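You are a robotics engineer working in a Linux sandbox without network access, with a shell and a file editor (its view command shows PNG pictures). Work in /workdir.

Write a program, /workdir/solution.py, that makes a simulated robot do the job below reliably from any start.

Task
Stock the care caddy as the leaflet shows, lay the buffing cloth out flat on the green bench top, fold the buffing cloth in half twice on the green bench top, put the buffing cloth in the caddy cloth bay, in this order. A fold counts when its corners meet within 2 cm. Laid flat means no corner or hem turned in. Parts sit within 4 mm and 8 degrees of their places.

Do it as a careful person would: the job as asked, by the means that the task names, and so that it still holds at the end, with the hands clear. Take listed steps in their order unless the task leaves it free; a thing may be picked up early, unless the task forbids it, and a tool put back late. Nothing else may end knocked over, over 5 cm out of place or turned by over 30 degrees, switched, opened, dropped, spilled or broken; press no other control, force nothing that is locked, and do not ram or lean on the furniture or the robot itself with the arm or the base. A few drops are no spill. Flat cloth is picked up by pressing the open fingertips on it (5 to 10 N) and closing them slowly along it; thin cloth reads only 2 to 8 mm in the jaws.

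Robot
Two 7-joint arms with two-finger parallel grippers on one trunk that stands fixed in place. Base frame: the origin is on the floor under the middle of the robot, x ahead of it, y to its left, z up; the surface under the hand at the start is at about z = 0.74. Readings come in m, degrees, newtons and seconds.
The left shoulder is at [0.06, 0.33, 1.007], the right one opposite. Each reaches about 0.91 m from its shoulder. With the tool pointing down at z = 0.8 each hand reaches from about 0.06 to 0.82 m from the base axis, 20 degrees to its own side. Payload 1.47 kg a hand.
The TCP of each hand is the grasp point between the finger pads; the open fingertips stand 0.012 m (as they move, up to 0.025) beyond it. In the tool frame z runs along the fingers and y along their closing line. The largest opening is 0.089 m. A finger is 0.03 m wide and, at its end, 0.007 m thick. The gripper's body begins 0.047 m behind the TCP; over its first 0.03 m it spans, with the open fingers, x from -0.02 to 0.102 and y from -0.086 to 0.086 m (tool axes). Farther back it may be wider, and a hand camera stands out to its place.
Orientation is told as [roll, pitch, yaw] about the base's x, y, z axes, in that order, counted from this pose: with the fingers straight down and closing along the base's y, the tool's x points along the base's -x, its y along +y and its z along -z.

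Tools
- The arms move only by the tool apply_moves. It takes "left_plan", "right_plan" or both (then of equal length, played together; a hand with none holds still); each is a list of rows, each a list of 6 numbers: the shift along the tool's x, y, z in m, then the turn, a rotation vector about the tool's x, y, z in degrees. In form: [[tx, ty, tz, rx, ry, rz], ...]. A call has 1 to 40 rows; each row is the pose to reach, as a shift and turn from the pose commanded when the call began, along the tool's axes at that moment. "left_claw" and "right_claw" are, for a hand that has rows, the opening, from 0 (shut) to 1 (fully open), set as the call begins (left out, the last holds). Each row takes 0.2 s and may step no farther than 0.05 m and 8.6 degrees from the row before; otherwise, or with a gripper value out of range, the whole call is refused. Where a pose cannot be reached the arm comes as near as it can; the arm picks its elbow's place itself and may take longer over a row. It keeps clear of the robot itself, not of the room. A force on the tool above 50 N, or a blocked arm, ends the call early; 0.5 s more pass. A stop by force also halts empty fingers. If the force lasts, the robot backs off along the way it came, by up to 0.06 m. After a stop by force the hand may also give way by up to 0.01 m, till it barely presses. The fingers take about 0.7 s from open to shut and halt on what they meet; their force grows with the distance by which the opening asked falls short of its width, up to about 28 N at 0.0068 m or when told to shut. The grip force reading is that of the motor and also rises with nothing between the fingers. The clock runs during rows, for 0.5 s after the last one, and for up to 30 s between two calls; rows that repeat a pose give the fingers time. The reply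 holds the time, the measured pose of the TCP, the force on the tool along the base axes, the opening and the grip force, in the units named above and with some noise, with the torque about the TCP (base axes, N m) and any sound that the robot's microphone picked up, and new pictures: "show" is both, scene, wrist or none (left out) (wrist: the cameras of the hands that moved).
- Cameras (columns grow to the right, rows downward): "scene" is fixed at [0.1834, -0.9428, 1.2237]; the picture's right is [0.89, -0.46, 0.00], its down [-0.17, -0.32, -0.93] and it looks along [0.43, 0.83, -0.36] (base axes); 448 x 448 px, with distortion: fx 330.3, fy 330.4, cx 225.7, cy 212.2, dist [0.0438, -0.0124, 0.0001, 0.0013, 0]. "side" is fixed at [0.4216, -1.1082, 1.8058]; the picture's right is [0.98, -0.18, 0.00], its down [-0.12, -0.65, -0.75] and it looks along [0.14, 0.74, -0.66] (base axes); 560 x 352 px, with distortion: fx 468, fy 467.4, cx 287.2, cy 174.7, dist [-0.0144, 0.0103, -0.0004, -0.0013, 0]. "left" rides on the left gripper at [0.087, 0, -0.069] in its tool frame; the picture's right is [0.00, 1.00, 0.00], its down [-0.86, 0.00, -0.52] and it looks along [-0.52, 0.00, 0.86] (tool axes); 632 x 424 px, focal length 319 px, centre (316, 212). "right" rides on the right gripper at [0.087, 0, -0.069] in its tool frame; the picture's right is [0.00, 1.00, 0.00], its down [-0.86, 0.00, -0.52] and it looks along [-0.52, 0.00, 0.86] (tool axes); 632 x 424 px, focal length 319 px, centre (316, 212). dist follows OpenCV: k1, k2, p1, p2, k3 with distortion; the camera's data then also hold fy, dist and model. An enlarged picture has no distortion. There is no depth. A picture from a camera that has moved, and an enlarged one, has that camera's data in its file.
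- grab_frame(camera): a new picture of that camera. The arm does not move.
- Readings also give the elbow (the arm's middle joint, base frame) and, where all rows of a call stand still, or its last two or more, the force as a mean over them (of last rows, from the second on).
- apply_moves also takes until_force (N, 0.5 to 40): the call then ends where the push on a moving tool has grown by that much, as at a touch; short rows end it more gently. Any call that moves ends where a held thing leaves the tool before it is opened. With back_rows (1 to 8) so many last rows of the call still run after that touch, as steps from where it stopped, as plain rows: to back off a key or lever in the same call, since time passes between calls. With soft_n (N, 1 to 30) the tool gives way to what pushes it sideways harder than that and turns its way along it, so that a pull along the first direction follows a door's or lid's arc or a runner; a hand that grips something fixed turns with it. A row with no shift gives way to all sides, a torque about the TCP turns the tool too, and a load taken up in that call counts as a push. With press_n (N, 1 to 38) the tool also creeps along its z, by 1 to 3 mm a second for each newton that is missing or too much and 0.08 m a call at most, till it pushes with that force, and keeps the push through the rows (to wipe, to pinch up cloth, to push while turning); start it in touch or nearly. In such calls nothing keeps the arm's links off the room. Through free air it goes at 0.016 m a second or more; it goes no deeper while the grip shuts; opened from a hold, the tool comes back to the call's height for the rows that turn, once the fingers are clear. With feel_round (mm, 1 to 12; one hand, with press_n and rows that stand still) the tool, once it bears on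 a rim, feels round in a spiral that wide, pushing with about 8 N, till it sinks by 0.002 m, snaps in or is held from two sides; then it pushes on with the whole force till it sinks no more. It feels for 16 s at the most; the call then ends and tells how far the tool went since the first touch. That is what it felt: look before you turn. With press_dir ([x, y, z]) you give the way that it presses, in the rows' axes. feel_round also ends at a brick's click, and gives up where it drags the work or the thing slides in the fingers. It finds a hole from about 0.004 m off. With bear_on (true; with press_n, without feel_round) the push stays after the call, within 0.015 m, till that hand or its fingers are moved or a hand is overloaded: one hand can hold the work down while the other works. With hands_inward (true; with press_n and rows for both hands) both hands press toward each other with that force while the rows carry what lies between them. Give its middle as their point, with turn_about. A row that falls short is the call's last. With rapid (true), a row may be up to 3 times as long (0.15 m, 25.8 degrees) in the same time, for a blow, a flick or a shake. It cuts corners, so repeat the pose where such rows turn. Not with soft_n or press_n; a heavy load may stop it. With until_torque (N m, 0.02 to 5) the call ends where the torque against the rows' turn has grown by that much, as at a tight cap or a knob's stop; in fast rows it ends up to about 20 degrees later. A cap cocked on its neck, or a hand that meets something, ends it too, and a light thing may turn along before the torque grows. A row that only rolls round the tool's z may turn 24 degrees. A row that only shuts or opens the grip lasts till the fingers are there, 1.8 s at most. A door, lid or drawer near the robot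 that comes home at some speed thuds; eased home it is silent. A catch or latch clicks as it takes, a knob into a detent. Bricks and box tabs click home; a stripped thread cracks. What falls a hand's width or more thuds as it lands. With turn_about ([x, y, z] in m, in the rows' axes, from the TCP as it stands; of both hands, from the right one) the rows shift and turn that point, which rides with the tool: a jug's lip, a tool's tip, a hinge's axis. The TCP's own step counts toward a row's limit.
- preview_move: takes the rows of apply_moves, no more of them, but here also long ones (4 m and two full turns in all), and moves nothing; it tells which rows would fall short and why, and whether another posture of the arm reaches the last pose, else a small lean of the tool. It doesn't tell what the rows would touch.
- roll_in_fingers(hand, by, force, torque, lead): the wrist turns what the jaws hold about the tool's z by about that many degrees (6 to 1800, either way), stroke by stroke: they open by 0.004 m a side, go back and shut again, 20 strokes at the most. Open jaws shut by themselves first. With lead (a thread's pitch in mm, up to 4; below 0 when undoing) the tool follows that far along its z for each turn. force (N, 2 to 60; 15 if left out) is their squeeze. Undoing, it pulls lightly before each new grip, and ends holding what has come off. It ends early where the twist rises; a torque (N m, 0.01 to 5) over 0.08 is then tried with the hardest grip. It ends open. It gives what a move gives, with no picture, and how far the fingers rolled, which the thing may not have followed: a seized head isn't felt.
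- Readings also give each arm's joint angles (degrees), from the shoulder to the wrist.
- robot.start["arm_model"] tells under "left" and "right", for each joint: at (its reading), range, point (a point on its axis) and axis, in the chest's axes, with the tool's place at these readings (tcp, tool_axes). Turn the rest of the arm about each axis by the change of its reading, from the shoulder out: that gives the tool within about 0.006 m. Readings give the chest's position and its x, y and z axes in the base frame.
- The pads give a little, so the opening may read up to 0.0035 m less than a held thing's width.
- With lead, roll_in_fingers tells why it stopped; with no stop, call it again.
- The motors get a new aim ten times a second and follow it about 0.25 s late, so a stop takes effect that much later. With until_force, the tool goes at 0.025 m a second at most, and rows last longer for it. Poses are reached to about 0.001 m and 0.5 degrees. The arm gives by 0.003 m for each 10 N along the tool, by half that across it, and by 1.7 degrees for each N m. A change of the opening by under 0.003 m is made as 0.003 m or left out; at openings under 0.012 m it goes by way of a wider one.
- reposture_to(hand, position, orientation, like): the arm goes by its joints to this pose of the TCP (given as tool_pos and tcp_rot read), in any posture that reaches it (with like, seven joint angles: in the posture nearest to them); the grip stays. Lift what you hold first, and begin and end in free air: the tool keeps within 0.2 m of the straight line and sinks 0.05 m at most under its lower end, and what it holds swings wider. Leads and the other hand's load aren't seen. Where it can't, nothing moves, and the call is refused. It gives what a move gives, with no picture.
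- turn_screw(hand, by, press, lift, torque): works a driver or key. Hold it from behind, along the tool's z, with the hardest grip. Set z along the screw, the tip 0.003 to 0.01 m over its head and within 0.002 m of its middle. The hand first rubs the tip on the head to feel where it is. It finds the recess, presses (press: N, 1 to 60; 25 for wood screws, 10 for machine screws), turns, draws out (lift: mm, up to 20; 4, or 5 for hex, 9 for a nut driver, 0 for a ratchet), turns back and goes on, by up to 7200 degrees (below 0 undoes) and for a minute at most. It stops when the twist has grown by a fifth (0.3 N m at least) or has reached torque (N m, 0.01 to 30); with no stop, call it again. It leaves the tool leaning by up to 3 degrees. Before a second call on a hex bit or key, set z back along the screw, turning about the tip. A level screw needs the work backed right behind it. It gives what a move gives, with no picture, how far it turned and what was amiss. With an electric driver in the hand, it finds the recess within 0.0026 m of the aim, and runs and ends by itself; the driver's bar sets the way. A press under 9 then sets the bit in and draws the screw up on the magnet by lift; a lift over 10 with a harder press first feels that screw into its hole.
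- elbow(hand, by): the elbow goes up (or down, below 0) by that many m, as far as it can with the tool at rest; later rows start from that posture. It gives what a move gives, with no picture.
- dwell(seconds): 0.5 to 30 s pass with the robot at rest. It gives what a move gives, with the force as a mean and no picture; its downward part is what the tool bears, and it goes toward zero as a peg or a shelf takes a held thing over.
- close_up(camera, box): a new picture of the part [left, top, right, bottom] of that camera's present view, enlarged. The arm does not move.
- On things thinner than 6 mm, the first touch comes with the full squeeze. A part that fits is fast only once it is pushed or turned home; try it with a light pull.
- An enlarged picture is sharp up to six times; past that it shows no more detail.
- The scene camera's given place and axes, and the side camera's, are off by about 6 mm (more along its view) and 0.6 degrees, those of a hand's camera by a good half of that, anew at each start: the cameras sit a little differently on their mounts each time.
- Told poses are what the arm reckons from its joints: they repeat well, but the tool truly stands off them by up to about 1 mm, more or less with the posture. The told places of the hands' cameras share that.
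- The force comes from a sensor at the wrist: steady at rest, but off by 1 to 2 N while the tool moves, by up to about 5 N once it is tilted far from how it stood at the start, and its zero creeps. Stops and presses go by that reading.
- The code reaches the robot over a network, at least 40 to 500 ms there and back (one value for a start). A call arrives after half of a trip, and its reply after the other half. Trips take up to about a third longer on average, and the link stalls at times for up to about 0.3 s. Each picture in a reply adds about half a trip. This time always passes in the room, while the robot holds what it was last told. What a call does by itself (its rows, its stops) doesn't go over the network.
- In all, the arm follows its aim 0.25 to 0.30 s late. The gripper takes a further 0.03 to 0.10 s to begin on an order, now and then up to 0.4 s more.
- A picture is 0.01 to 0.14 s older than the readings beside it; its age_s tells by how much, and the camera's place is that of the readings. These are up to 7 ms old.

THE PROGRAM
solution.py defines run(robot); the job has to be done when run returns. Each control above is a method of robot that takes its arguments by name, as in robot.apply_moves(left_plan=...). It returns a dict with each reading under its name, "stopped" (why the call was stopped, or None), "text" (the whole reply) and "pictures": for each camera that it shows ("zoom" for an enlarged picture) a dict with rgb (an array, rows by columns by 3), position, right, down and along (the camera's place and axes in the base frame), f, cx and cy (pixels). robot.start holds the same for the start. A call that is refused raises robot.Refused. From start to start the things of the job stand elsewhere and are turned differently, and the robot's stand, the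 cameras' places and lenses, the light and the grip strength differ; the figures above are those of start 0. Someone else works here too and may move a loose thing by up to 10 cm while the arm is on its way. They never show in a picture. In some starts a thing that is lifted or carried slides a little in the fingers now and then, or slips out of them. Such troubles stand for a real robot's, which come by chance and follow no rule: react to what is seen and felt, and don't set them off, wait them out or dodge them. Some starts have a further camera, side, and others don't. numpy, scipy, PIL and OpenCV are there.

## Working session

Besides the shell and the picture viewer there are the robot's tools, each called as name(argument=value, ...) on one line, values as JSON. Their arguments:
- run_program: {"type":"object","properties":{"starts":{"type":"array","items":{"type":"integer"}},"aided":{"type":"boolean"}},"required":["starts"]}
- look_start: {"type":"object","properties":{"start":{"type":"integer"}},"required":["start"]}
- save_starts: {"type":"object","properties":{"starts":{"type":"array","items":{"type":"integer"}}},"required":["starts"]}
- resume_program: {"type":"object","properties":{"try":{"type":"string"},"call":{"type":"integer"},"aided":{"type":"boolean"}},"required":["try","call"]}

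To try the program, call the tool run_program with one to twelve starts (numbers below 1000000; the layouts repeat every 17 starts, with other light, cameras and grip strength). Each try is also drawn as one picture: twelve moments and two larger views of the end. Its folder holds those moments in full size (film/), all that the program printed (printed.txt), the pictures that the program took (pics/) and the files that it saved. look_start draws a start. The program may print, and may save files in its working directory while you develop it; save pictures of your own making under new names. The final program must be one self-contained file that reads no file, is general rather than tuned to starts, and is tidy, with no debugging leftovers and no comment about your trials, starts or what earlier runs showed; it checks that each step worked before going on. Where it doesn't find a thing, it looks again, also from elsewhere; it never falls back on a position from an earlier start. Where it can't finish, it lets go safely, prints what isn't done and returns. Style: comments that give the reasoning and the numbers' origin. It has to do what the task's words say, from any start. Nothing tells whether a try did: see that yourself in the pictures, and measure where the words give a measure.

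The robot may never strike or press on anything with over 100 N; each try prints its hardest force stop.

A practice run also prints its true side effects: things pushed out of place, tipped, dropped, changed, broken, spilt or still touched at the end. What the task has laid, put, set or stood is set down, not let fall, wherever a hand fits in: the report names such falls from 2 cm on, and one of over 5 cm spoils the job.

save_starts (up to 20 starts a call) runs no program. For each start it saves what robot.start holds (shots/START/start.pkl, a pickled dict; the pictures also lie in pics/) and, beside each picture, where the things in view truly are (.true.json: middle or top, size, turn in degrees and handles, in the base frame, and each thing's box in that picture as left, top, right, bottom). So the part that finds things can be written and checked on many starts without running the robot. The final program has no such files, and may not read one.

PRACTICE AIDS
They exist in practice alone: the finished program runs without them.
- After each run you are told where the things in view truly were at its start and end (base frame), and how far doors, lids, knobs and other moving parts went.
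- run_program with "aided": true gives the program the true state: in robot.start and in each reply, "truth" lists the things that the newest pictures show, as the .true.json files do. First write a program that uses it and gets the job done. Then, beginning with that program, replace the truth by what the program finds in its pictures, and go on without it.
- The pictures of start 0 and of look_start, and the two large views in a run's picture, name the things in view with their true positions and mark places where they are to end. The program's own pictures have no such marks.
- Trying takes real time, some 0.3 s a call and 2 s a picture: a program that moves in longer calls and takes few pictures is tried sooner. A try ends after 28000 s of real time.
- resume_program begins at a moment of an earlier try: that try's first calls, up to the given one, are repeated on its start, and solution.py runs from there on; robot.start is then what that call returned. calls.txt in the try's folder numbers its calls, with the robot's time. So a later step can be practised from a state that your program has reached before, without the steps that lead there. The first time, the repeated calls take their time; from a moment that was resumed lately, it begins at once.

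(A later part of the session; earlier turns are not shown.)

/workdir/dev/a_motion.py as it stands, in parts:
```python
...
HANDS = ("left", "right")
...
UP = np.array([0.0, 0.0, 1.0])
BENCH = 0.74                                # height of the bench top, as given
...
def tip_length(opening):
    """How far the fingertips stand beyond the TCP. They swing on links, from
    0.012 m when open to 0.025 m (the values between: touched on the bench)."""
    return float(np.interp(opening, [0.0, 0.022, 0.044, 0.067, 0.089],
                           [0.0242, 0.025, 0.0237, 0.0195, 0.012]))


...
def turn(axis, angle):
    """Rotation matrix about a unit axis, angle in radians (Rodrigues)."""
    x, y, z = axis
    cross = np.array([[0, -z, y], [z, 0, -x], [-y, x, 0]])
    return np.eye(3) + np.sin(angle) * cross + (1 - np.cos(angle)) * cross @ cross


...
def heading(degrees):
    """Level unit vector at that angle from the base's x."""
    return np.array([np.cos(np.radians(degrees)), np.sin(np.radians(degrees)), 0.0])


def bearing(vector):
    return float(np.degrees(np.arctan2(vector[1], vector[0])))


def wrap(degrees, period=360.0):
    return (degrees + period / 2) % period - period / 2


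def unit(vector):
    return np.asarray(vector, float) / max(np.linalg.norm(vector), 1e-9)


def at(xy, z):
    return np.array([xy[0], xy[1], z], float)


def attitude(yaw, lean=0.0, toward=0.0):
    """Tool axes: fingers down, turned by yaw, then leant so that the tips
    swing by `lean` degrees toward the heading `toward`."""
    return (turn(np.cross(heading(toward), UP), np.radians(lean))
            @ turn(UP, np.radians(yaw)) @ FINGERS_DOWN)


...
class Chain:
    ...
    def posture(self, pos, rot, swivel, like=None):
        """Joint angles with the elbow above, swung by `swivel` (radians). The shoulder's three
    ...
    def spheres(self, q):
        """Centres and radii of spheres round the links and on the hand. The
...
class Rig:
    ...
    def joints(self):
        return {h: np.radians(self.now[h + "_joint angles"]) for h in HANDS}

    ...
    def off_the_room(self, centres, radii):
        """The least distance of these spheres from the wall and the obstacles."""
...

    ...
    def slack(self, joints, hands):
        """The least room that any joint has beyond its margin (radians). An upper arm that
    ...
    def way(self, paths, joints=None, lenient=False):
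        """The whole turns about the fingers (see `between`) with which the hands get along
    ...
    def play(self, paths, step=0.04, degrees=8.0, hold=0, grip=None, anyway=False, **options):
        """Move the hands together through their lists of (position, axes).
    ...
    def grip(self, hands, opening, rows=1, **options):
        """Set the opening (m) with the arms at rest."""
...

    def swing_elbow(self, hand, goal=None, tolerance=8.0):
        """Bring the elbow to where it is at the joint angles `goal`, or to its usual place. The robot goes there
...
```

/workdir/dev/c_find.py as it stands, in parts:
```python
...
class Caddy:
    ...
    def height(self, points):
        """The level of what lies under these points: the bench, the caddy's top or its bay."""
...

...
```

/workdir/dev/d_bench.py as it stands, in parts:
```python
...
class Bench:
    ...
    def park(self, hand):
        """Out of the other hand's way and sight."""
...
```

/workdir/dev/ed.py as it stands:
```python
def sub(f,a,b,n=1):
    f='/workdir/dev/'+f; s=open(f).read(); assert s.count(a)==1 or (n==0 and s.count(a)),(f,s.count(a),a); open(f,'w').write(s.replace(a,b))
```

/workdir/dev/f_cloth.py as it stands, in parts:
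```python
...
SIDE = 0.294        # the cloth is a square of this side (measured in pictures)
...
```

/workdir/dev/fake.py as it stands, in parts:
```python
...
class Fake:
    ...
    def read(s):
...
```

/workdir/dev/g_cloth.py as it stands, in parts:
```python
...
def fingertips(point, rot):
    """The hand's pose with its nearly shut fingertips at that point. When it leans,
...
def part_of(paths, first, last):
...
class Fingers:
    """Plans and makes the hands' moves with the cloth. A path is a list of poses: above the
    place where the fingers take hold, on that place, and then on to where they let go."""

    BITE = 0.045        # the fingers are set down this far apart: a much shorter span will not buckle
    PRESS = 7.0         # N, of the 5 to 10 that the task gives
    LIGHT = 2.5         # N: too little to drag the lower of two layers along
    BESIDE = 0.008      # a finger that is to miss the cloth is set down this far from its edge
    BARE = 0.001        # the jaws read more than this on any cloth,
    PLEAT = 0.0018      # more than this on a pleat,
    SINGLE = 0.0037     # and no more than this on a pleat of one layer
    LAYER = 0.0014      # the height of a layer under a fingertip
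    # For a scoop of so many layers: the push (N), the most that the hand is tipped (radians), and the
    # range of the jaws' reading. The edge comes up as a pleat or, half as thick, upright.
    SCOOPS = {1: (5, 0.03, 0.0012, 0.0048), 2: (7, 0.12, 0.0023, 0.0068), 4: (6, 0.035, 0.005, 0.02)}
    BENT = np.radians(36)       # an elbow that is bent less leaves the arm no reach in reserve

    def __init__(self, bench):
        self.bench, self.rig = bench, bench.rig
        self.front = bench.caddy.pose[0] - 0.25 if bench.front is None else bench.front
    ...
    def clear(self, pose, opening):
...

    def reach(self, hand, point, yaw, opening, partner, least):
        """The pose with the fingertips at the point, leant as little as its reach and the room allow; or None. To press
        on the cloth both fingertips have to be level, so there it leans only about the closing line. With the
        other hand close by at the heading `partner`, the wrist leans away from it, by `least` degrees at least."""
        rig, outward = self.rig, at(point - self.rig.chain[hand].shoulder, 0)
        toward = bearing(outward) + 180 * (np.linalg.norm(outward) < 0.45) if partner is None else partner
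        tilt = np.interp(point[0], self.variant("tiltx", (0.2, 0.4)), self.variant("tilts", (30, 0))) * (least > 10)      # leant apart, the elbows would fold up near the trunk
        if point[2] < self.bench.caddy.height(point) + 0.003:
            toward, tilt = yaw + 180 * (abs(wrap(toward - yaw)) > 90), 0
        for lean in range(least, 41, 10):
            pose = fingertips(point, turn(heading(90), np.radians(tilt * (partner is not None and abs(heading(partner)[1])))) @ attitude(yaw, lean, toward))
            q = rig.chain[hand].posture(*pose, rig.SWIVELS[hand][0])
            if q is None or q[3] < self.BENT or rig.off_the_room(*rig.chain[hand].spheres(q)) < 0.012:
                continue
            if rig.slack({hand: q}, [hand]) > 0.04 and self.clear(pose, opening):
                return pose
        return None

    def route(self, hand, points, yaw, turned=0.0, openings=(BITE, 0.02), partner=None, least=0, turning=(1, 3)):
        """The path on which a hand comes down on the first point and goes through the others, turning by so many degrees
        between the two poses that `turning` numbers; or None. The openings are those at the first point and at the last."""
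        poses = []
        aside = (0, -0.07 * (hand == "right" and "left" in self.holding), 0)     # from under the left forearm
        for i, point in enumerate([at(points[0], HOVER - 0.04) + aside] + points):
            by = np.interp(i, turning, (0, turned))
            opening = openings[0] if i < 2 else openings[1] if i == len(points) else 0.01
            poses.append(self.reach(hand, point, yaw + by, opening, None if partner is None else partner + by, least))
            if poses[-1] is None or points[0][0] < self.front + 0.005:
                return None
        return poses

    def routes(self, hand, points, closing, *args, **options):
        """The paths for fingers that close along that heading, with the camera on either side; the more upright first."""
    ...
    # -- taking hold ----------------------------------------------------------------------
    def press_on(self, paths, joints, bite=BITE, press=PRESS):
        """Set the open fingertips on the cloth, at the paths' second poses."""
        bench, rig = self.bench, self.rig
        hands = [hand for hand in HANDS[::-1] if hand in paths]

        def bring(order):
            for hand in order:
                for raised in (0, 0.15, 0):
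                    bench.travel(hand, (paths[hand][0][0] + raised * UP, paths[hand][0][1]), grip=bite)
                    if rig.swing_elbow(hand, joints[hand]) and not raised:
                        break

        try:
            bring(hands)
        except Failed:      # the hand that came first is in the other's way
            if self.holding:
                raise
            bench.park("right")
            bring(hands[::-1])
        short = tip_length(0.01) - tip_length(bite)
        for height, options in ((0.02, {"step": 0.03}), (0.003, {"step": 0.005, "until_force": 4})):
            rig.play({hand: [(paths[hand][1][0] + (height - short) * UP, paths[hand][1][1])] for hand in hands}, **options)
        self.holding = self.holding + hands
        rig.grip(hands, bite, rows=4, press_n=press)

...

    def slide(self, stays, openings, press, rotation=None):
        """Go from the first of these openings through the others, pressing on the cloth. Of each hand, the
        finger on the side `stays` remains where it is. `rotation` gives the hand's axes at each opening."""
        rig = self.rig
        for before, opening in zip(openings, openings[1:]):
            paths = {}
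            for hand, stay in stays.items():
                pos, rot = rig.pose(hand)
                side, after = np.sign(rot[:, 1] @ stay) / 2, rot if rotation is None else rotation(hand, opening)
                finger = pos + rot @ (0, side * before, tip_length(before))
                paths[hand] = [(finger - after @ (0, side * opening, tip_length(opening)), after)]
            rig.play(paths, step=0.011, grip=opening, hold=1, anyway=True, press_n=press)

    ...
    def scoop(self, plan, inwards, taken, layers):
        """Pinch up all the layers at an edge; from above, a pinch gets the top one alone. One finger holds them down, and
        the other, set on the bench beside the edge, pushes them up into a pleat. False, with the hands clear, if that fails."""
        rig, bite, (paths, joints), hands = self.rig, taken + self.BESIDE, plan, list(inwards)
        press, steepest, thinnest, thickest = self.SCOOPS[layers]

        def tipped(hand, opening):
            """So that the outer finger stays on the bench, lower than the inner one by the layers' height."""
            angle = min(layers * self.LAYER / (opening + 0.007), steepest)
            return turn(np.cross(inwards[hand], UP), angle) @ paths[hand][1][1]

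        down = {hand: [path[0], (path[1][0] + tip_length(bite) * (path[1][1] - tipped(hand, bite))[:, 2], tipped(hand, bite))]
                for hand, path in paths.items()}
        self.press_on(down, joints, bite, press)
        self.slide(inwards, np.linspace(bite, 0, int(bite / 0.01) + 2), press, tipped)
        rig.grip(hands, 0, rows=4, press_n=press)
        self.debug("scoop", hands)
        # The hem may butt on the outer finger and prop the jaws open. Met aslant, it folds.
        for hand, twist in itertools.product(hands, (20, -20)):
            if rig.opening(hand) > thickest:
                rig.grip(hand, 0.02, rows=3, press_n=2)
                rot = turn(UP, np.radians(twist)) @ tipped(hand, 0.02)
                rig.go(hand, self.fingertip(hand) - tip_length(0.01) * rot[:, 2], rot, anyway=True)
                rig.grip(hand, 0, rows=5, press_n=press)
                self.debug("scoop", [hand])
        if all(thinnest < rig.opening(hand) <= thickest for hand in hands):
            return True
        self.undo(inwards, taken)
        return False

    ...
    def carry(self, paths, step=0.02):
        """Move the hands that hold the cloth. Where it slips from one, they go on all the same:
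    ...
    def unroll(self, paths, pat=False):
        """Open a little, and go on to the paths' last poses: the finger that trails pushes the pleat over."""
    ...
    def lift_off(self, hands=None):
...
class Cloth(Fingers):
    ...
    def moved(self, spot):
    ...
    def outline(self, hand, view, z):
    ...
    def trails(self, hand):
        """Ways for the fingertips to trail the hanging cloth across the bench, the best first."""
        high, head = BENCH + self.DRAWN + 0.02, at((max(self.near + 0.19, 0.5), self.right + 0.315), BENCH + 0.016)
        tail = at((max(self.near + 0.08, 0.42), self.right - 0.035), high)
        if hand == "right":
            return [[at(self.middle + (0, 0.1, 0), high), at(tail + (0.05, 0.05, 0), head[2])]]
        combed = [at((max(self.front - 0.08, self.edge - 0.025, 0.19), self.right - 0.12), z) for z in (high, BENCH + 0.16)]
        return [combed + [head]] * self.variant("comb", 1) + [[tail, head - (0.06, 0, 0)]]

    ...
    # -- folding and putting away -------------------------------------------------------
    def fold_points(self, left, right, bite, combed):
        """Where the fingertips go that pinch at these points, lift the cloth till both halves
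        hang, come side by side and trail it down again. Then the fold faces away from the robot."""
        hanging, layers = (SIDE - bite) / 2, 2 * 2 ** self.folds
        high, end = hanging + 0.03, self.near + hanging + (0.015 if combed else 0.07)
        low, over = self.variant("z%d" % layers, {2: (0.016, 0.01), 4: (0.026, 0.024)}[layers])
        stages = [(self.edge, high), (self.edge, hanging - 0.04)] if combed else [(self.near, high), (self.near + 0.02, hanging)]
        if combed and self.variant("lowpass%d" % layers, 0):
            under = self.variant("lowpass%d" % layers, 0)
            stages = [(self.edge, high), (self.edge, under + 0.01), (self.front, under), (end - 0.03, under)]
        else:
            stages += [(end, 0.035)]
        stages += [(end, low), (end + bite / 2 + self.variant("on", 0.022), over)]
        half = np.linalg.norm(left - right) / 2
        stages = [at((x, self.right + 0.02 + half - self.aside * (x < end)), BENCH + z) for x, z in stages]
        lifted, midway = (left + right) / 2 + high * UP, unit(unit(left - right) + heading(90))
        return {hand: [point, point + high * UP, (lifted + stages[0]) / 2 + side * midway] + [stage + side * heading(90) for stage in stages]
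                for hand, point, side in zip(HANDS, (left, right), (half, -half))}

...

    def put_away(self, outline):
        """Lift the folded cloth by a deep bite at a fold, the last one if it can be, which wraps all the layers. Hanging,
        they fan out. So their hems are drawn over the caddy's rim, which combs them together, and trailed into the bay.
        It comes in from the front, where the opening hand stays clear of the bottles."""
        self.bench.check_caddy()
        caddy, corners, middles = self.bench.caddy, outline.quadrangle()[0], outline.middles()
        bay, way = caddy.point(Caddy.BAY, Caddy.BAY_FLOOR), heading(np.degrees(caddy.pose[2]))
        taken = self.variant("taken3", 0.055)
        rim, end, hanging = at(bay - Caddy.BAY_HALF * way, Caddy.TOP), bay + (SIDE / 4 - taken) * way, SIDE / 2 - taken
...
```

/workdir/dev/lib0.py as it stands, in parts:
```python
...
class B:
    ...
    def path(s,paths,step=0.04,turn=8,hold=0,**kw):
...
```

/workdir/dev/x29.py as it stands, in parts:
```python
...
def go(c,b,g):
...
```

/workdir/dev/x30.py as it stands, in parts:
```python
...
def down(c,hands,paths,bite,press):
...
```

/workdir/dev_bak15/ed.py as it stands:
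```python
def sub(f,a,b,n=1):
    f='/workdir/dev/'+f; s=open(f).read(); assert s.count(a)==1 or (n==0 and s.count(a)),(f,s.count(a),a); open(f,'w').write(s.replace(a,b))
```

View /workdir/v/a.png

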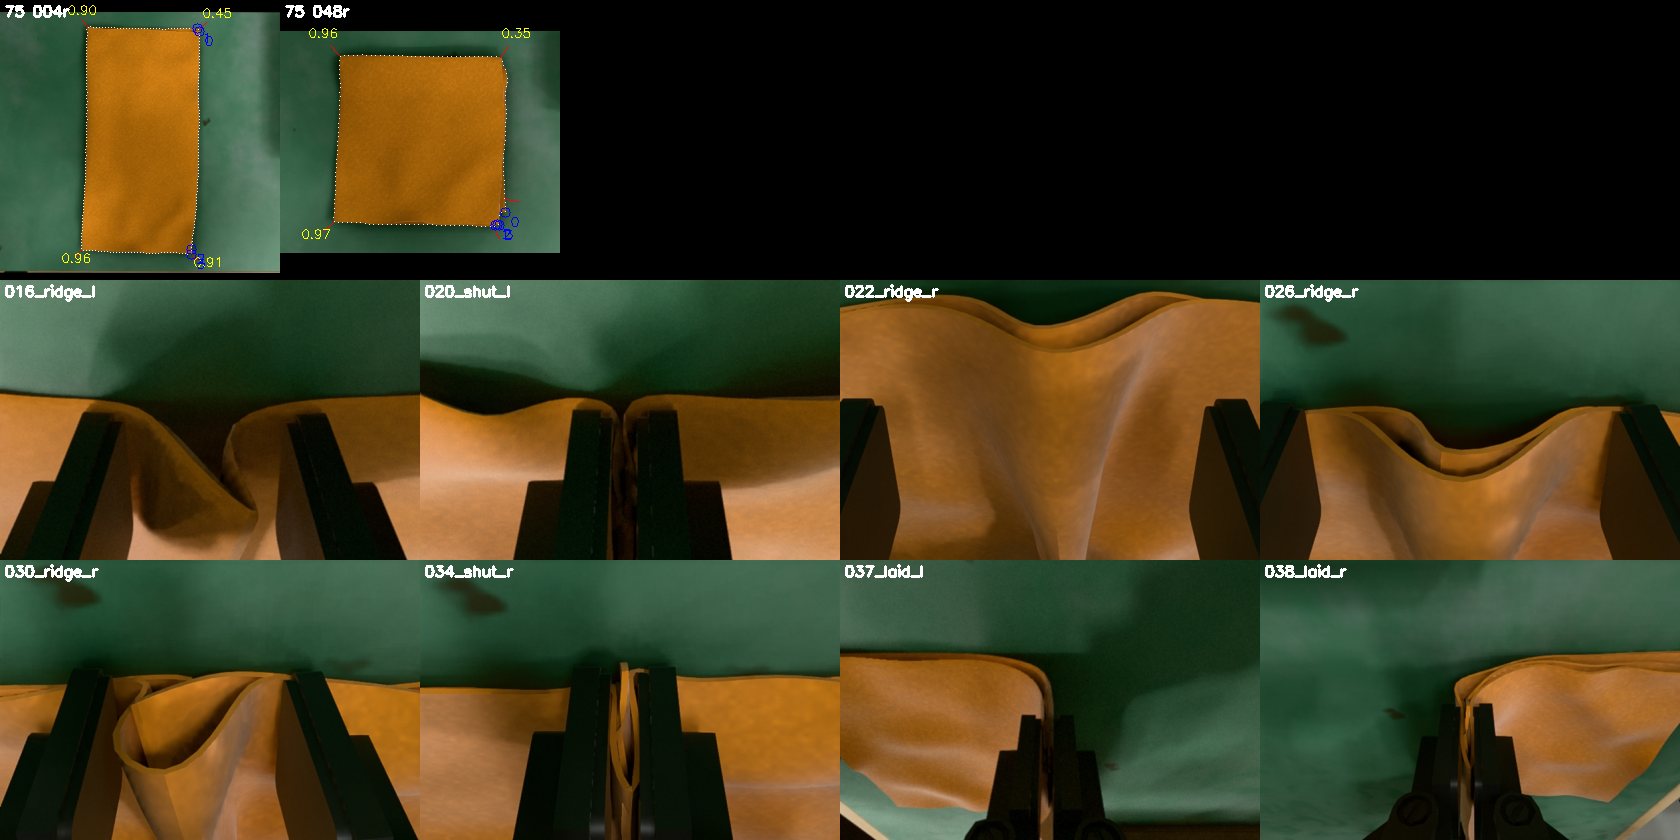

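```bash
cd /workdir; cat > /tmp/e.py <<'E'
exec(open('/workdir/dev/ed.py').read())
import re
s=open('/workdir/dev/g_cloth.py').read()
a=s.index('    def reach(self'); b=s.index('    def route(self')
s=s[:a]+'''    def reach(self, hand, point, yaw, opening, partner, least):
        """The pose with the fingertips at the point, leant as little as its reach and the room allow; or None. To press
        on the cloth both fingertips have to be level, so there it leans only about the closing line. With the other hand close by
        at the heading `partner`, the wrist leans away from it, by `least` degrees at least; and away from the trunk, to spare the elbow."""
        rig, outward = self.rig, at(point - self.rig.chain[hand].shoulder, 0)
        toward = bearing(outward) + 180 * (np.linalg.norm(outward) < 0.45) if partner is None else partner
        tilt = 0 if partner is None else np.radians(np.interp(point[0], (0.2, 0.4), (30, 0))) * abs(heading(partner)[1])
        if point[2] < self.bench.caddy.height(point) + 0.003:
            toward, tilt = yaw + 180 * (abs(wrap(toward - yaw)) > 90), 0
        for lean in range(least, 41, 10):
            pose = fingertips(point, turn(heading(90), tilt) @ attitude(yaw, lean, toward))
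            q = rig.chain[hand].posture(*pose, rig.SWIVELS[hand][0])
            if q is None or q[3] < self.BENT or rig.off_the_room(*rig.chain[hand].spheres(q)) < 0.012:
                continue
            if rig.slack({hand: q}, [hand]) > 0.04 and self.clear(pose, opening):
                return pose
        return None

'''+s[b:]
a=s.index('    def press_on(self'); b=s.index('    def slide(self')
s=s[:a]+'''    def bring(self, paths, joints, bite):
        """Bring the fingertips, that far open, to 0.02 m above the paths' second poses."""
        bench, rig = self.bench, self.rig
        hands = [hand for hand in HANDS[::-1] if hand in paths]

        def travel(order):
            for hand in order:
                for raised in (0, 0.15, 0):
                    bench.travel(hand, (paths[hand][0][0] + raised * UP, paths[hand][0][1]), grip=bite)
                    if rig.swing_elbow(hand, joints[hand]) and not raised:
                        break

        try:
            travel(hands)
        except Failed:      # the hand that came first is in the other's way
            if self.holding:
                raise
            bench.park("right")
            travel(hands[::-1])
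        rig.play(self.above(paths, bite, 0.02), step=0.03)

    @staticmethod
    def above(paths, bite, height):
        return {hand: [(path[1][0] + (height + tip_length(bite) - tip_length(0.01)) * UP, path[1][1])] for hand, path in paths.items()}

    def touch(self, paths, bite, press):
        self.rig.play(self.above(paths, bite, 0.003), step=0.005, until_force=4)
        self.holding = self.holding + list(paths)
        self.rig.grip(list(paths), bite, rows=4, press_n=press)

    def press_on(self, paths, joints, bite, press):
        """Set the open fingertips on the cloth, at the paths' second poses."""
        self.bring(paths, joints, bite)
        self.touch(paths, bite, press)

    def pinch(self, paths, joints, press, thickest=1.0):
        """Pinch up the cloth from above. False, with the cloth smoothed down again and the hands
        clear, if a hand has nothing, or only the bare hem, which would slip out; or too much."""
        rig, hands = self.rig, list(paths)
        self.press_on(paths, joints, self.BITE, press)
        rig.grip(hands, 0.0, rows=5, press_n=press)
        self.debug("shut", hands)
        empty = [hand for hand in hands if rig.opening(hand) <= self.PLEAT]
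        if empty and press == self.LIGHT:
            for opening in (self.BITE, 0.0):
                rig.grip(empty, opening, rows=5, press_n=self.PRESS)
            self.debug("shut", hands)
        if all(self.PLEAT < rig.opening(hand) <= thickest for hand in hands):
            return True
        rig.grip(hands, self.BITE, rows=4, press_n=3)
        self.lift_off(hands)
        return False

    def pinch_double(self, paths, joints, spine):
        """Pinch up both layers of the strip, whose fold faces that way. Left to itself, the lower layer buckles wherever it has a crease.
        So the hand at the fold, which ties the two, goes first: its ridge runs across the strip, and the other hand closes on that."""
        rig = self.rig
        self.bring(paths, joints, self.WIDE)
        for hand in sorted(paths, key=lambda hand: -paths[hand][1][0] @ spine):
            self.touch({hand: paths[hand]}, self.WIDE, self.FIRM)
            self.slide({hand: np.zeros(3)}, self.WIDE - np.array([0, 0.005, 0.013, 0.025]), self.FIRM)
            self.debug("ridge", [hand])
            self.slide({hand: np.zeros(3)}, np.linspace(self.WIDE - 0.025, 0.013, 3), 6)
            rig.grip(hand, 0.0, rows=5, press_n=6)
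            self.debug("shut", [hand])
            if not self.DOUBLE[0] < rig.opening(hand) < self.DOUBLE[1]:
                self.slide(dict.fromkeys(self.holding, np.zeros(3)), np.linspace(0.012, self.WIDE + 0.01, 4), 5)
                self.lift_off()
                return False
            if len(self.holding) == 1:
                rig.go(hand, rig.pose(hand)[0] + 0.01 * UP, anyway=True)
        return True

'''+s[b:]
a=s.index('    def fold_points(self'); b=s.index('    def put_away(self')
s=s[:a]+'''    def fold_points(self, left, right, bite):
        """Where the fingertips go that pinch at these points. They lift the cloth till both halves hang, draw these up
        over the bench's edge, which combs them together, and trail them down. Then the fold faces away from the robot."""
        hanging, half = (SIDE - bite) / 2, np.linalg.norm(left - right) / 2
        high, end = hanging + 0.03, self.near + hanging + 0.015
        if self.folds:      # the stiff lower half would bulge forward, if the fingers left it room
            stages = [(self.edge, 0.026), (self.front, 0.016), (end - 0.03, 0.016), (end, 0.027), (end + bite / 2 + 0.022, 0.025)]
        else:
            stages = [(self.edge, hanging - 0.04), (end, 0.035), (end, 0.016), (end + bite / 2 + 0.022, 0.01)]
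        stages = [at((x, self.right + 0.02 + half - self.aside * (x < end - 0.03)), BENCH + z) for x, z in [(self.edge, high)] + stages]
        lifted, midway = (left + right) / 2 + high * UP, unit(unit(left - right) + heading(90))
        return {hand: [point, point + high * UP, (lifted + stages[0]) / 2 + side * midway] + [stage + side * heading(90) for stage in stages]
                for hand, point, side in zip(HANDS, (left, right), (half, -half))}

    def fold(self, outline):
        """Both hands pinch up the cloth's middle line at its ends, so each corner hangs straight below a hand."""
        middles, bite = outline.middles(), (self.BITE, self.WIDE)[self.folds]
        lines = [pair for ends in (middles[0::2], middles[1::2]) for pair in (ends, ends[::-1])]
        lines = [(a, b) for a, b in lines if (a - b)[1] > -0.05 and (not self.folds or np.linalg.norm(a - b) < 0.75 * SIDE)]
        # Across the strip the wrists have to lean apart.
        for least, ends in itertools.product((16, 20, 26) if self.folds else (0,), sorted(lines, key=lambda ends: (ends[1] - ends[0])[1])):
            line = unit(ends[0] - ends[1])
            # The fingers stand just within the sides, and right on the first fold. The half that
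            # will lie beneath is given a little more, which it takes up in the bend at the fingertips.
            insets = [0.017 if not self.folds else 0.007 if side * line @ self.spines[0] > 0 else self.variant("inset2", 0.012) for side in (1, -1)]
            bias = (self.variant("bias2", 0.004) if self.folds else 0.001) * np.cross(UP, line)
            points = self.fold_points(at(ends[0] - insets[0] * line + bias, BENCH), at(ends[1] + insets[1] * line + bias, BENCH), bite)
            turned = wrap(90 - bearing(line))
            plan = self.plan({hand: self.routes(hand, points[hand], -turned, turned, (bite, 0.02), turning=(2, 4),
                                                partner=partner - turned if least else None, least=least)
                              for hand, partner in zip(HANDS, (-90, 90))})
            if plan is None:
                continue
            paths = plan[0]
            self.debug(("fold", "again")[self.folds], [], (turned / 1e3, least / 1e3))
            if self.pinch_double(*plan, self.spines[0]) if self.folds else self.pinch(*plan, self.PRESS):
                self.moved(at(np.mean([path[-2] for path in points.values()], 0) - (0.05, 0, 0), BENCH))
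                self.spines = [turn(UP, np.radians(turned)) @ spine for spine in self.spines[:self.folds]] + [heading(0)]
                self.folds += 1
                self.carry(part_of(paths, 2, -2), step=0.03)
                self.carry(part_of(paths, -2, -1))
                self.unroll(paths, pat=True)
            return True
        return False

'''+s[b:]
open('/workdir/dev/g_cloth.py','w').write(s)
sub('g_cloth.py','''    LIGHT = 2.5 ''','''    WIDE, FIRM = 0.061, 13.0        # the same for two layers: they take a longer span, and the lower one more grip
    LIGHT = 2.5 ''')
sub('g_cloth.py','''    LAYER = 0.0014 ''','''    DOUBLE = (0.0028, 0.0075)       # on a pleat of two layers; more means that a crease props the jaws open
    LAYER = 0.0014 ''')
sub('g_cloth.py','self.press_on(down, joints, bite, press)','self.press_on(down, joints, bite, press)')
sub('g_cloth.py','''        combed = [at((max(self.front - 0.08, self.edge - 0.025, 0.19), self.right - 0.12), z) for z in (high, BENCH + 0.16)]
        return [combed + [head]] * self.variant("comb", 1) + [[tail, head - (0.06, 0, 0)]]''','''        return [[tail, head - (0.06, 0, 0)]]''')
E
python3 /tmp/e.py; grep -n "press_on\|\.pinch(" dev/g_cloth.py; W=dlf A="[0,8]" python3 dev/t_plan.py 7 10 12 15 2>&1 | cut -c1-200 | sed 's/view . \[[^]]*\]//'
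```

```text
148:    def press_on(self, paths, joints, bite, press):
157:        self.press_on(paths, joints, self.BITE, press)
220:        self.press_on(down, joints, bite, press)
245:        self.press_on(*plan, bite=0.0, press=5)
469:                if self.pinch(*plan, self.LIGHT):
498:                if self.pinch({taker: paths[taker]}, joints, self.LIGHT, thickest=1.0 if tries else self.SINGLE):
623:                    if self.pinch(*plan, self.PRESS if opened else self.LIGHT):
679:                self.press_on(*plan, bite=opening, press=5)
713:                self.press_on(paths, plan[1], bite=openings[0], press=5)
755:            if self.pinch_double(*plan, self.spines[0]) if self.folds else self.pinch(*plan, self.PRESS):

start 7 0.278 0.114 [ 0.745 -0.06  -0.007]
  draw   trail [0, 900, 2]   l:yaw165 ln0 sw-42   l:yaw170 ln0 sw-35 -> None cpu0.8 sim26 rep3
  tail   join [900]   r:yaw173 ln0 sw-1 span0.31   l:yaw177 ln0 sw-30 -> None cpu2.9 sim32 rep2
  apex   join [900]   l:yaw133 ln0 sw-73 span0.24   l:yaw90 ln0 sw-40 r:yaw130 ln0 sw5 -> None cpu3.1 sim32 rep2 holding []
  draw   trail [0, 900, 2]   l:yaw78 ln0 sw-36   l:yaw170 ln0 sw-53 -> None cpu1.2 sim29 rep1
  tail   join [900]   r:yaw180 ln0 sw-1 span0.31   l:yaw170 ln0 sw-41 -> None cpu3.5 sim44 rep8
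  apex   join [900]   l:yaw133 ln0 sw-73 span0.24   l:yaw90 ln0 sw-40 r:yaw130 ln0 sw5 -> None cpu3.1 sim44 rep8 holding []
  draw   trail [0, 900, 2]   l:yaw167 ln0 sw-58   l:yaw170 ln0 sw-38 -> None cpu1.3 sim30 rep2
  tail   join [900]   r:yaw172 ln0 sw-0 span0.25   l:yaw178 ln0 sw-41 r:yaw180 ln0 sw0 -> None cpu3.2 sim32 rep2 holding []
  draw   trail [0, 900, 2]   l:yaw253 ln0 sw-59   l:yaw170 ln0 sw-15 -> None cpu0.8 sim30 rep2
  tail   join [900]   r:yaw180 ln0 sw-1 span0.31   l:yaw170 ln0 sw-41 -> None cpu3.2 sim43 rep7
  apex   join [900]   l:yaw133 ln0 sw-73 span0.24   l:yaw90 ln0 sw-40 r:yaw130 ln0 sw5 -> None cpu3.1 sim44 rep8 holding []
  draw   trail [0, 900, 2]   l:yaw135 ln0 sw-60   l:yaw170 ln0 sw-29 -> None cpu1.4 sim31 rep2
  tail   join [900]   r:yaw173 ln0 sw-2 span0.31   l:yaw177 ln0 sw-25 -> None cpu2.2 sim30 rep1
  apex   join [900]   l:yaw133 ln0 sw-73 span0.24   l:yaw90 ln0 sw-40 r:yaw130 ln0 sw3 -> None cpu3.1 sim34 rep3 holding []
  near   chose [0, 1, 338]   r:yaw270 ln0 sw0 l:yaw270 ln0 sw-29 span0.27   l:yaw270 ln0 sw-29 r:yaw270 ln0 sw2 -> True cpu2.7 sim42 rep4
  far   chose [0, -1, 230]   r:yaw270 ln0 sw3 l:yaw270 ln0 sw-38 span0.27   l:yaw270 ln0 sw-21 r:yaw270 ln0 sw1 -> True cpu2.4 sim35 rep1
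  fold1   fold [0, 0]   l:yaw270 ln0 sw-41 r:yaw270 ln0 sw-0   l:yaw270 ln0 sw-31 r:yaw270 ln0 sw-1 -> True cpu1.4 sim38 rep2
  turn   shift [90] -> True cpu0.7 sim25 rep1
  fold2   again [0, 16]   l:yaw270 ln16 sw-43   r:yaw90 ln16 sw-2   l:yaw270 ln16 sw-50 r:yaw90 ln16 sw1 -> True cpu1.3 sim48 rep1
  bay   away [0, 0]   r:yaw270 ln2 sw-2   r:yaw270 ln0 sw4 -> True cpu0.9 sim42 rep0
  fold1   fold [-8, 0]   l:yaw278 ln0 sw-40 r:yaw278 ln0 sw-0   l:yaw270 ln0 sw-26 r:yaw270 ln0 sw-0 -> True cpu1.1 sim32 rep1
  turn   shift [86] -> True cpu0.6 sim25 rep1
  fold2   again [-8, 16]   l:yaw278 ln16 sw-42   r:yaw98 ln16 sw-3   l:yaw270 ln16 sw-46 r:yaw90 ln16 sw1 -> True cpu1.1 sim48 rep1
  bay   away [0, 8]   r:yaw278 ln2 sw-2   r:yaw270 ln0 sw4 -> True cpu0.8 sim42 rep0
start 10 0.428 0.014 [ 0.885 -0.14   0.232]
  draw   trail [0, 900, 2]   l:yaw345 ln10 sw-33   l:yaw170 ln0 sw-14 -> None cpu0.8 sim30 rep2
  tail   join [900]   r:yaw169 ln0 sw-1 span0.31   l:yaw181 ln0 sw-48 -> None cpu1.3 sim38 rep5
  apex   join [900]   l:yaw133 ln0 sw-44 span0.26   l:yaw90 ln0 sw-39 r:yaw130 ln10 sw5 -> None cpu2.1 sim30 rep1 holding []
  draw   trail [0, 900, 2]   l:yaw78 ln0 sw-36   l:yaw170 ln0 sw-45 -> None cpu0.9 sim32 rep2
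  tail   join [900]   r:yaw175 ln0 sw1 span0.31   l:yaw175 ln0 sw-46 -> None cpu1.6 sim30 rep1
  apex   join [900]   l:yaw133 ln0 sw-44 span0.26   l:yaw90 ln0 sw-39 r:yaw130 ln10 sw8 -> None cpu2.2 sim30 rep1 holding []
  draw   trail [0, 900, 2]   l:yaw167 ln0 sw-31   l:yaw170 ln0 sw-26 -> None cpu1.0 sim30 rep2
  tail   join [900]   r:yaw168 ln0 sw-1 span0.25   l:yaw182 ln0 sw-50 r:yaw180 ln0 sw-1 -> None cpu1.7 sim36 rep4 holding []
  draw   trail [0, 900, 2]   l:yaw253 ln0 sw-30   l:yaw170 ln0 sw-17 -> None cpu0.9 sim32 rep3
  tail   join [900]   r:yaw175 ln0 sw-1 span0.31   l:yaw175 ln0 sw-46 -> None cpu1.7 sim38 rep5
  apex   join [900]   l:yaw133 ln0 sw-44 span0.26   l:yaw90 ln0 sw-39 r:yaw130 ln10 sw5 -> None cpu2.3 sim30 rep1 holding []
  draw   trail [0, 900, 2]   l:yaw135 ln20 sw-28   l:yaw170 ln0 sw-26 -> None cpu1.7 sim34 rep3
  tail   join [900]   r:yaw169 ln0 sw-1 span0.31   l:yaw181 ln0 sw-48 -> None cpu1.5 sim36 rep4
  apex   join [900]   l:yaw133 ln0 sw-44 span0.26   l:yaw90 ln0 sw-39 r:yaw130 ln10 sw5 -> None cpu2.3 sim30 rep1 holding []
  near   chose [0, 1, 338]   r:yaw270 ln0 sw-0 l:yaw270 ln0 sw-30 span0.27   l:yaw270 ln0 sw-39 r:yaw270 ln10 sw1 -> True cpu2.1 sim40 rep3
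  far   chose [0, -1, 230]   r:yaw270 ln20 sw-4 l:yaw270 ln0 sw-30 span0.27   l:yaw270 ln0 sw-19 r:yaw270 ln0 sw4 -> True cpu3.8 sim43 rep5
  fold1   fold [0, 0]   l:yaw270 ln0 sw-46 r:yaw270 ln0 sw-1   l:yaw270 ln0 sw-41 r:yaw270 ln0 sw-2 -> True cpu1.2 sim36 rep2
  turn   shift [90] -> True cpu0.9 sim33 rep3
  fold2   again [0, 16]   l:yaw270 ln16 sw-47   r:yaw90 ln16 sw-1   l:yaw270 ln16 sw-48 r:yaw90 ln16 sw1 -> True cpu1.5 sim57 rep3
  bay   away [0, 0]   r:yaw270 ln2 sw-1   r:yaw270 ln0 sw4 -> True cpu2.1 sim44 rep1
  fold1   fold [-8, 0]   l:yaw278 ln0 sw-51 r:yaw278 ln0 sw2   l:yaw270 ln0 sw-48 r:yaw270 ln0 sw2 -> True cpu0.8 sim30 rep0
  turn   shift [86] -> True cpu0.9 sim32 rep3
  fold2   again [-8, 16]   l:yaw278 ln16 sw-39   r:yaw98 ln16 sw-1   l:yaw270 ln16 sw-39 r:yaw90 ln16 sw1 -> True cpu1.5 sim55 rep2
  bay   away [0, 8]   r:yaw278 ln2 sw-0   r:yaw270 ln0 sw5 -> True cpu2.1 sim44 rep1
start 12 0.278 0.214 [0.72  0.064 0.314]
  draw   trail [0, 900, 2]   l:yaw345 ln0 sw-70   l:yaw170 ln0 sw-27 -> None cpu2.4 sim29 rep2
  tail   join [900]   r:yaw173 ln0 sw-53 span0.31 FAILED the arms have no clear way with the cloth ['take_second', 'stretch_and_lay', 'carry'] cpu5.3 sim33 rep7 holding []
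  draw   trail [0, 900, 2]   l:yaw78 ln10 sw-32   l:yaw170 ln0 sw-37 -> None cpu2.0 sim30 rep4
  tail   join [900]   r:yaw180 ln0 sw-52 span0.31   l:yaw170 ln0 sw-31 -> None cpu3.8 sim36 rep4
  apex   join [900]   l:yaw313 ln0 sw-55 span0.25   l:yaw270 ln0 sw-29 r:yaw131 ln10 sw5 -> None cpu4.5 sim50 rep10 holding []
  draw   trail [0, 900, 2]   l:yaw167 ln0 sw-44   l:yaw170 ln0 sw-20 -> None cpu1.9 sim34 rep4
  tail   join [900]   r:yaw172 ln0 sw-52 span0.25   l:yaw143 ln0 sw-30 r:yaw180 ln10 sw-49 -> None cpu6.3 sim42 rep6 holding []
  draw   trail [0, 900, 2]   l:yaw253 ln0 sw-75   l:yaw170 ln0 sw-45 -> None cpu1.9 sim36 rep5
  tail   join [900]   r:yaw180 ln0 sw-52 span0.31 FAILED the arms have no clear way with the cloth ['take_second', 'stretch_and_lay', 'carry'] cpu5.3 sim26 rep4 holding []
  draw   trail [0, 900, 2]   l:yaw135 ln0 sw-67   l:yaw170 ln0 sw-35 -> None cpu2.2 sim30 rep4
  tail   join [900] FAILED there is no clear way for the right arm ['take_second', 'pinch', 'press_on', 'bring', 'travel', 'travel', 'play'] cpu4.0 sim13 rep4 holding []
  near   chose [0, 1, 338]   r:yaw270 ln0 sw0 l:yaw270 ln0 sw-31 span0.26   l:yaw270 ln0 sw-39 r:yaw270 ln10 sw-57 -> True cpu6.6 sim58 rep14
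  far   chose [0, -1, 230]   r:yaw270 ln20 sw-5 l:yaw270 ln0 sw-46 span0.27   l:yaw270 ln0 sw-33 r:yaw270 ln0 sw2 -> True cpu3.4 sim42 rep4
  fold1   fold [0, 0]   l:yaw270 ln0 sw-33 r:yaw270 ln0 sw1   l:yaw270 ln0 sw-26 r:yaw270 ln0 sw0 -> True cpu2.1 sim35 rep1
  turn   shift [90] -> True cpu2.3 sim32 rep3
  fold2   again [0, 16]   l:yaw270 ln16 sw-31   r:yaw90 ln26 sw-2   l:yaw270 ln16 sw-42 r:yaw90 ln16 sw4 -> True cpu2.2 sim57 rep3
  bay   away [9, 0]   l:yaw270 ln2 sw-39   l:yaw270 ln0 sw-57 -> True cpu1.5 sim50 rep3
  fold1   fold [-8, 0]   l:yaw278 ln0 sw-42 r:yaw278 ln0 sw0   l:yaw270 ln0 sw-29 r:yaw270 ln0 sw0 -> True cpu1.6 sim44 rep5
  turn   shift [86] -> True cpu2.2 sim32 rep3
  fold2   again [-8, 16]   l:yaw278 ln16 sw-29   r:yaw98 ln16 sw1   l:yaw270 ln16 sw-38 r:yaw90 ln16 sw5 -> True cpu2.2 sim57 rep3
  bay   away [9, 8]   l:yaw278 ln2 sw-39   l:yaw270 ln0 sw-55 -> True cpu1.7 sim50 rep3
start 15 0.228 0.064 [0.654 0.028 0.105]
  draw   trail [0, 900, 2]   l:yaw165 ln0 sw-43   l:yaw170 ln0 sw-41 -> None cpu0.8 sim24 rep2
  tail   join [900]   r:yaw173 ln0 sw-1 span0.31   l:yaw177 ln0 sw-27 -> None cpu2.7 sim36 rep4
  apex   join [900]   l:yaw133 ln0 sw-73 span0.26   l:yaw90 ln0 sw-37 r:yaw130 ln0 sw4 -> None cpu7.7 sim33 rep3 holding []
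  draw   trail [0, 900, 2]   l:yaw78 ln0 sw-31   l:yaw170 ln0 sw-52 -> None cpu1.0 sim31 rep2
  tail   join [900]   r:yaw180 ln0 sw-1 span0.32   l:yaw170 ln0 sw-25 -> None cpu2.8 sim37 rep4
  apex   join [900]   l:yaw133 ln0 sw-73 span0.26   l:yaw90 ln0 sw-37 r:yaw130 ln0 sw4 -> None cpu7.6 sim31 rep2 holding []
  draw   trail [0, 900, 2]   l:yaw167 ln0 sw-43   l:yaw170 ln0 sw-22 -> None cpu0.9 sim32 rep3
  tail   join [900]   r:yaw173 ln0 sw-1 span0.26   l:yaw142 ln0 sw-28 r:yaw180 ln0 sw0 -> None cpu3.1 sim34 rep3 holding []
  draw   trail [0, 900, 2]   l:yaw253 ln0 sw-56   l:yaw170 ln0 sw-16 -> None cpu0.6 sim28 rep1
  tail   join [900]   r:yaw180 ln0 sw-1 span0.32   l:yaw170 ln0 sw-25 -> None cpu2.5 sim36 rep4
  apex   join [900]   l:yaw133 ln0 sw-73 span0.26   l:yaw90 ln0 sw-37 r:yaw130 ln0 sw3 -> None cpu7.0 sim31 rep2 holding []
  draw   trail [0, 900, 2]   l:yaw135 ln0 sw-60   l:yaw170 ln0 sw-32 -> None cpu1.1 sim31 rep2
  tail   join [900]   r:yaw173 ln0 sw-1 span0.31   l:yaw177 ln0 sw-29 -> None cpu2.3 sim32 rep2
  apex   join [900]   l:yaw133 ln0 sw-73 span0.26   l:yaw90 ln0 sw-37 r:yaw130 ln0 sw4 -> None cpu6.9 sim33 rep3 holding []
  near   chose [0, 1, 350]   r:yaw270 ln0 sw-2 l:yaw270 ln0 sw-28 span0.27   l:yaw270 ln0 sw-44 r:yaw270 ln0 sw4 -> True cpu2.7 sim43 rep4
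  far   chose [0, -1, 230]   r:yaw270 ln0 sw-0 l:yaw270 ln0 sw-33 span0.27   l:yaw270 ln0 sw-20 r:yaw270 ln0 sw-1 -> True cpu1.7 sim37 rep2
  fold1   fold [0, 0]   l:yaw270 ln0 sw-39 r:yaw270 ln0 sw-3   l:yaw270 ln0 sw-31 r:yaw270 ln0 sw-4 -> True cpu1.1 sim38 rep2
  turn   shift [90] -> True cpu0.5 sim23 rep0
  fold2   again [0, 16]   l:yaw270 ln16 sw-41   r:yaw90 ln16 sw-1   l:yaw270 ln16 sw-53 r:yaw90 ln16 sw2 -> True cpu1.1 sim50 rep2
  bay   away [0, 0]   r:yaw270 ln2 sw-1   r:yaw270 ln0 sw5 -> True cpu0.9 sim45 rep1
  fold1   fold [-8, 0]   l:yaw278 ln0 sw-37 r:yaw278 ln0 sw1   l:yaw270 ln0 sw-23 r:yaw270 ln0 sw0 -> True cpu1.0 sim32 rep1
  turn   shift [86] -> True cpu0.5 sim23 rep0
  fold2   again [-8, 16]   l:yaw278 ln16 sw-39   r:yaw98 ln16 sw-2   l:yaw270 ln16 sw-47 r:yaw90 ln16 sw2 -> True cpu1.1 sim48 rep1
  bay   away [0, 8]   r:yaw278 ln2 sw-1   r:yaw270 ln0 sw5 -> True cpu0.9 sim45 rep1
```

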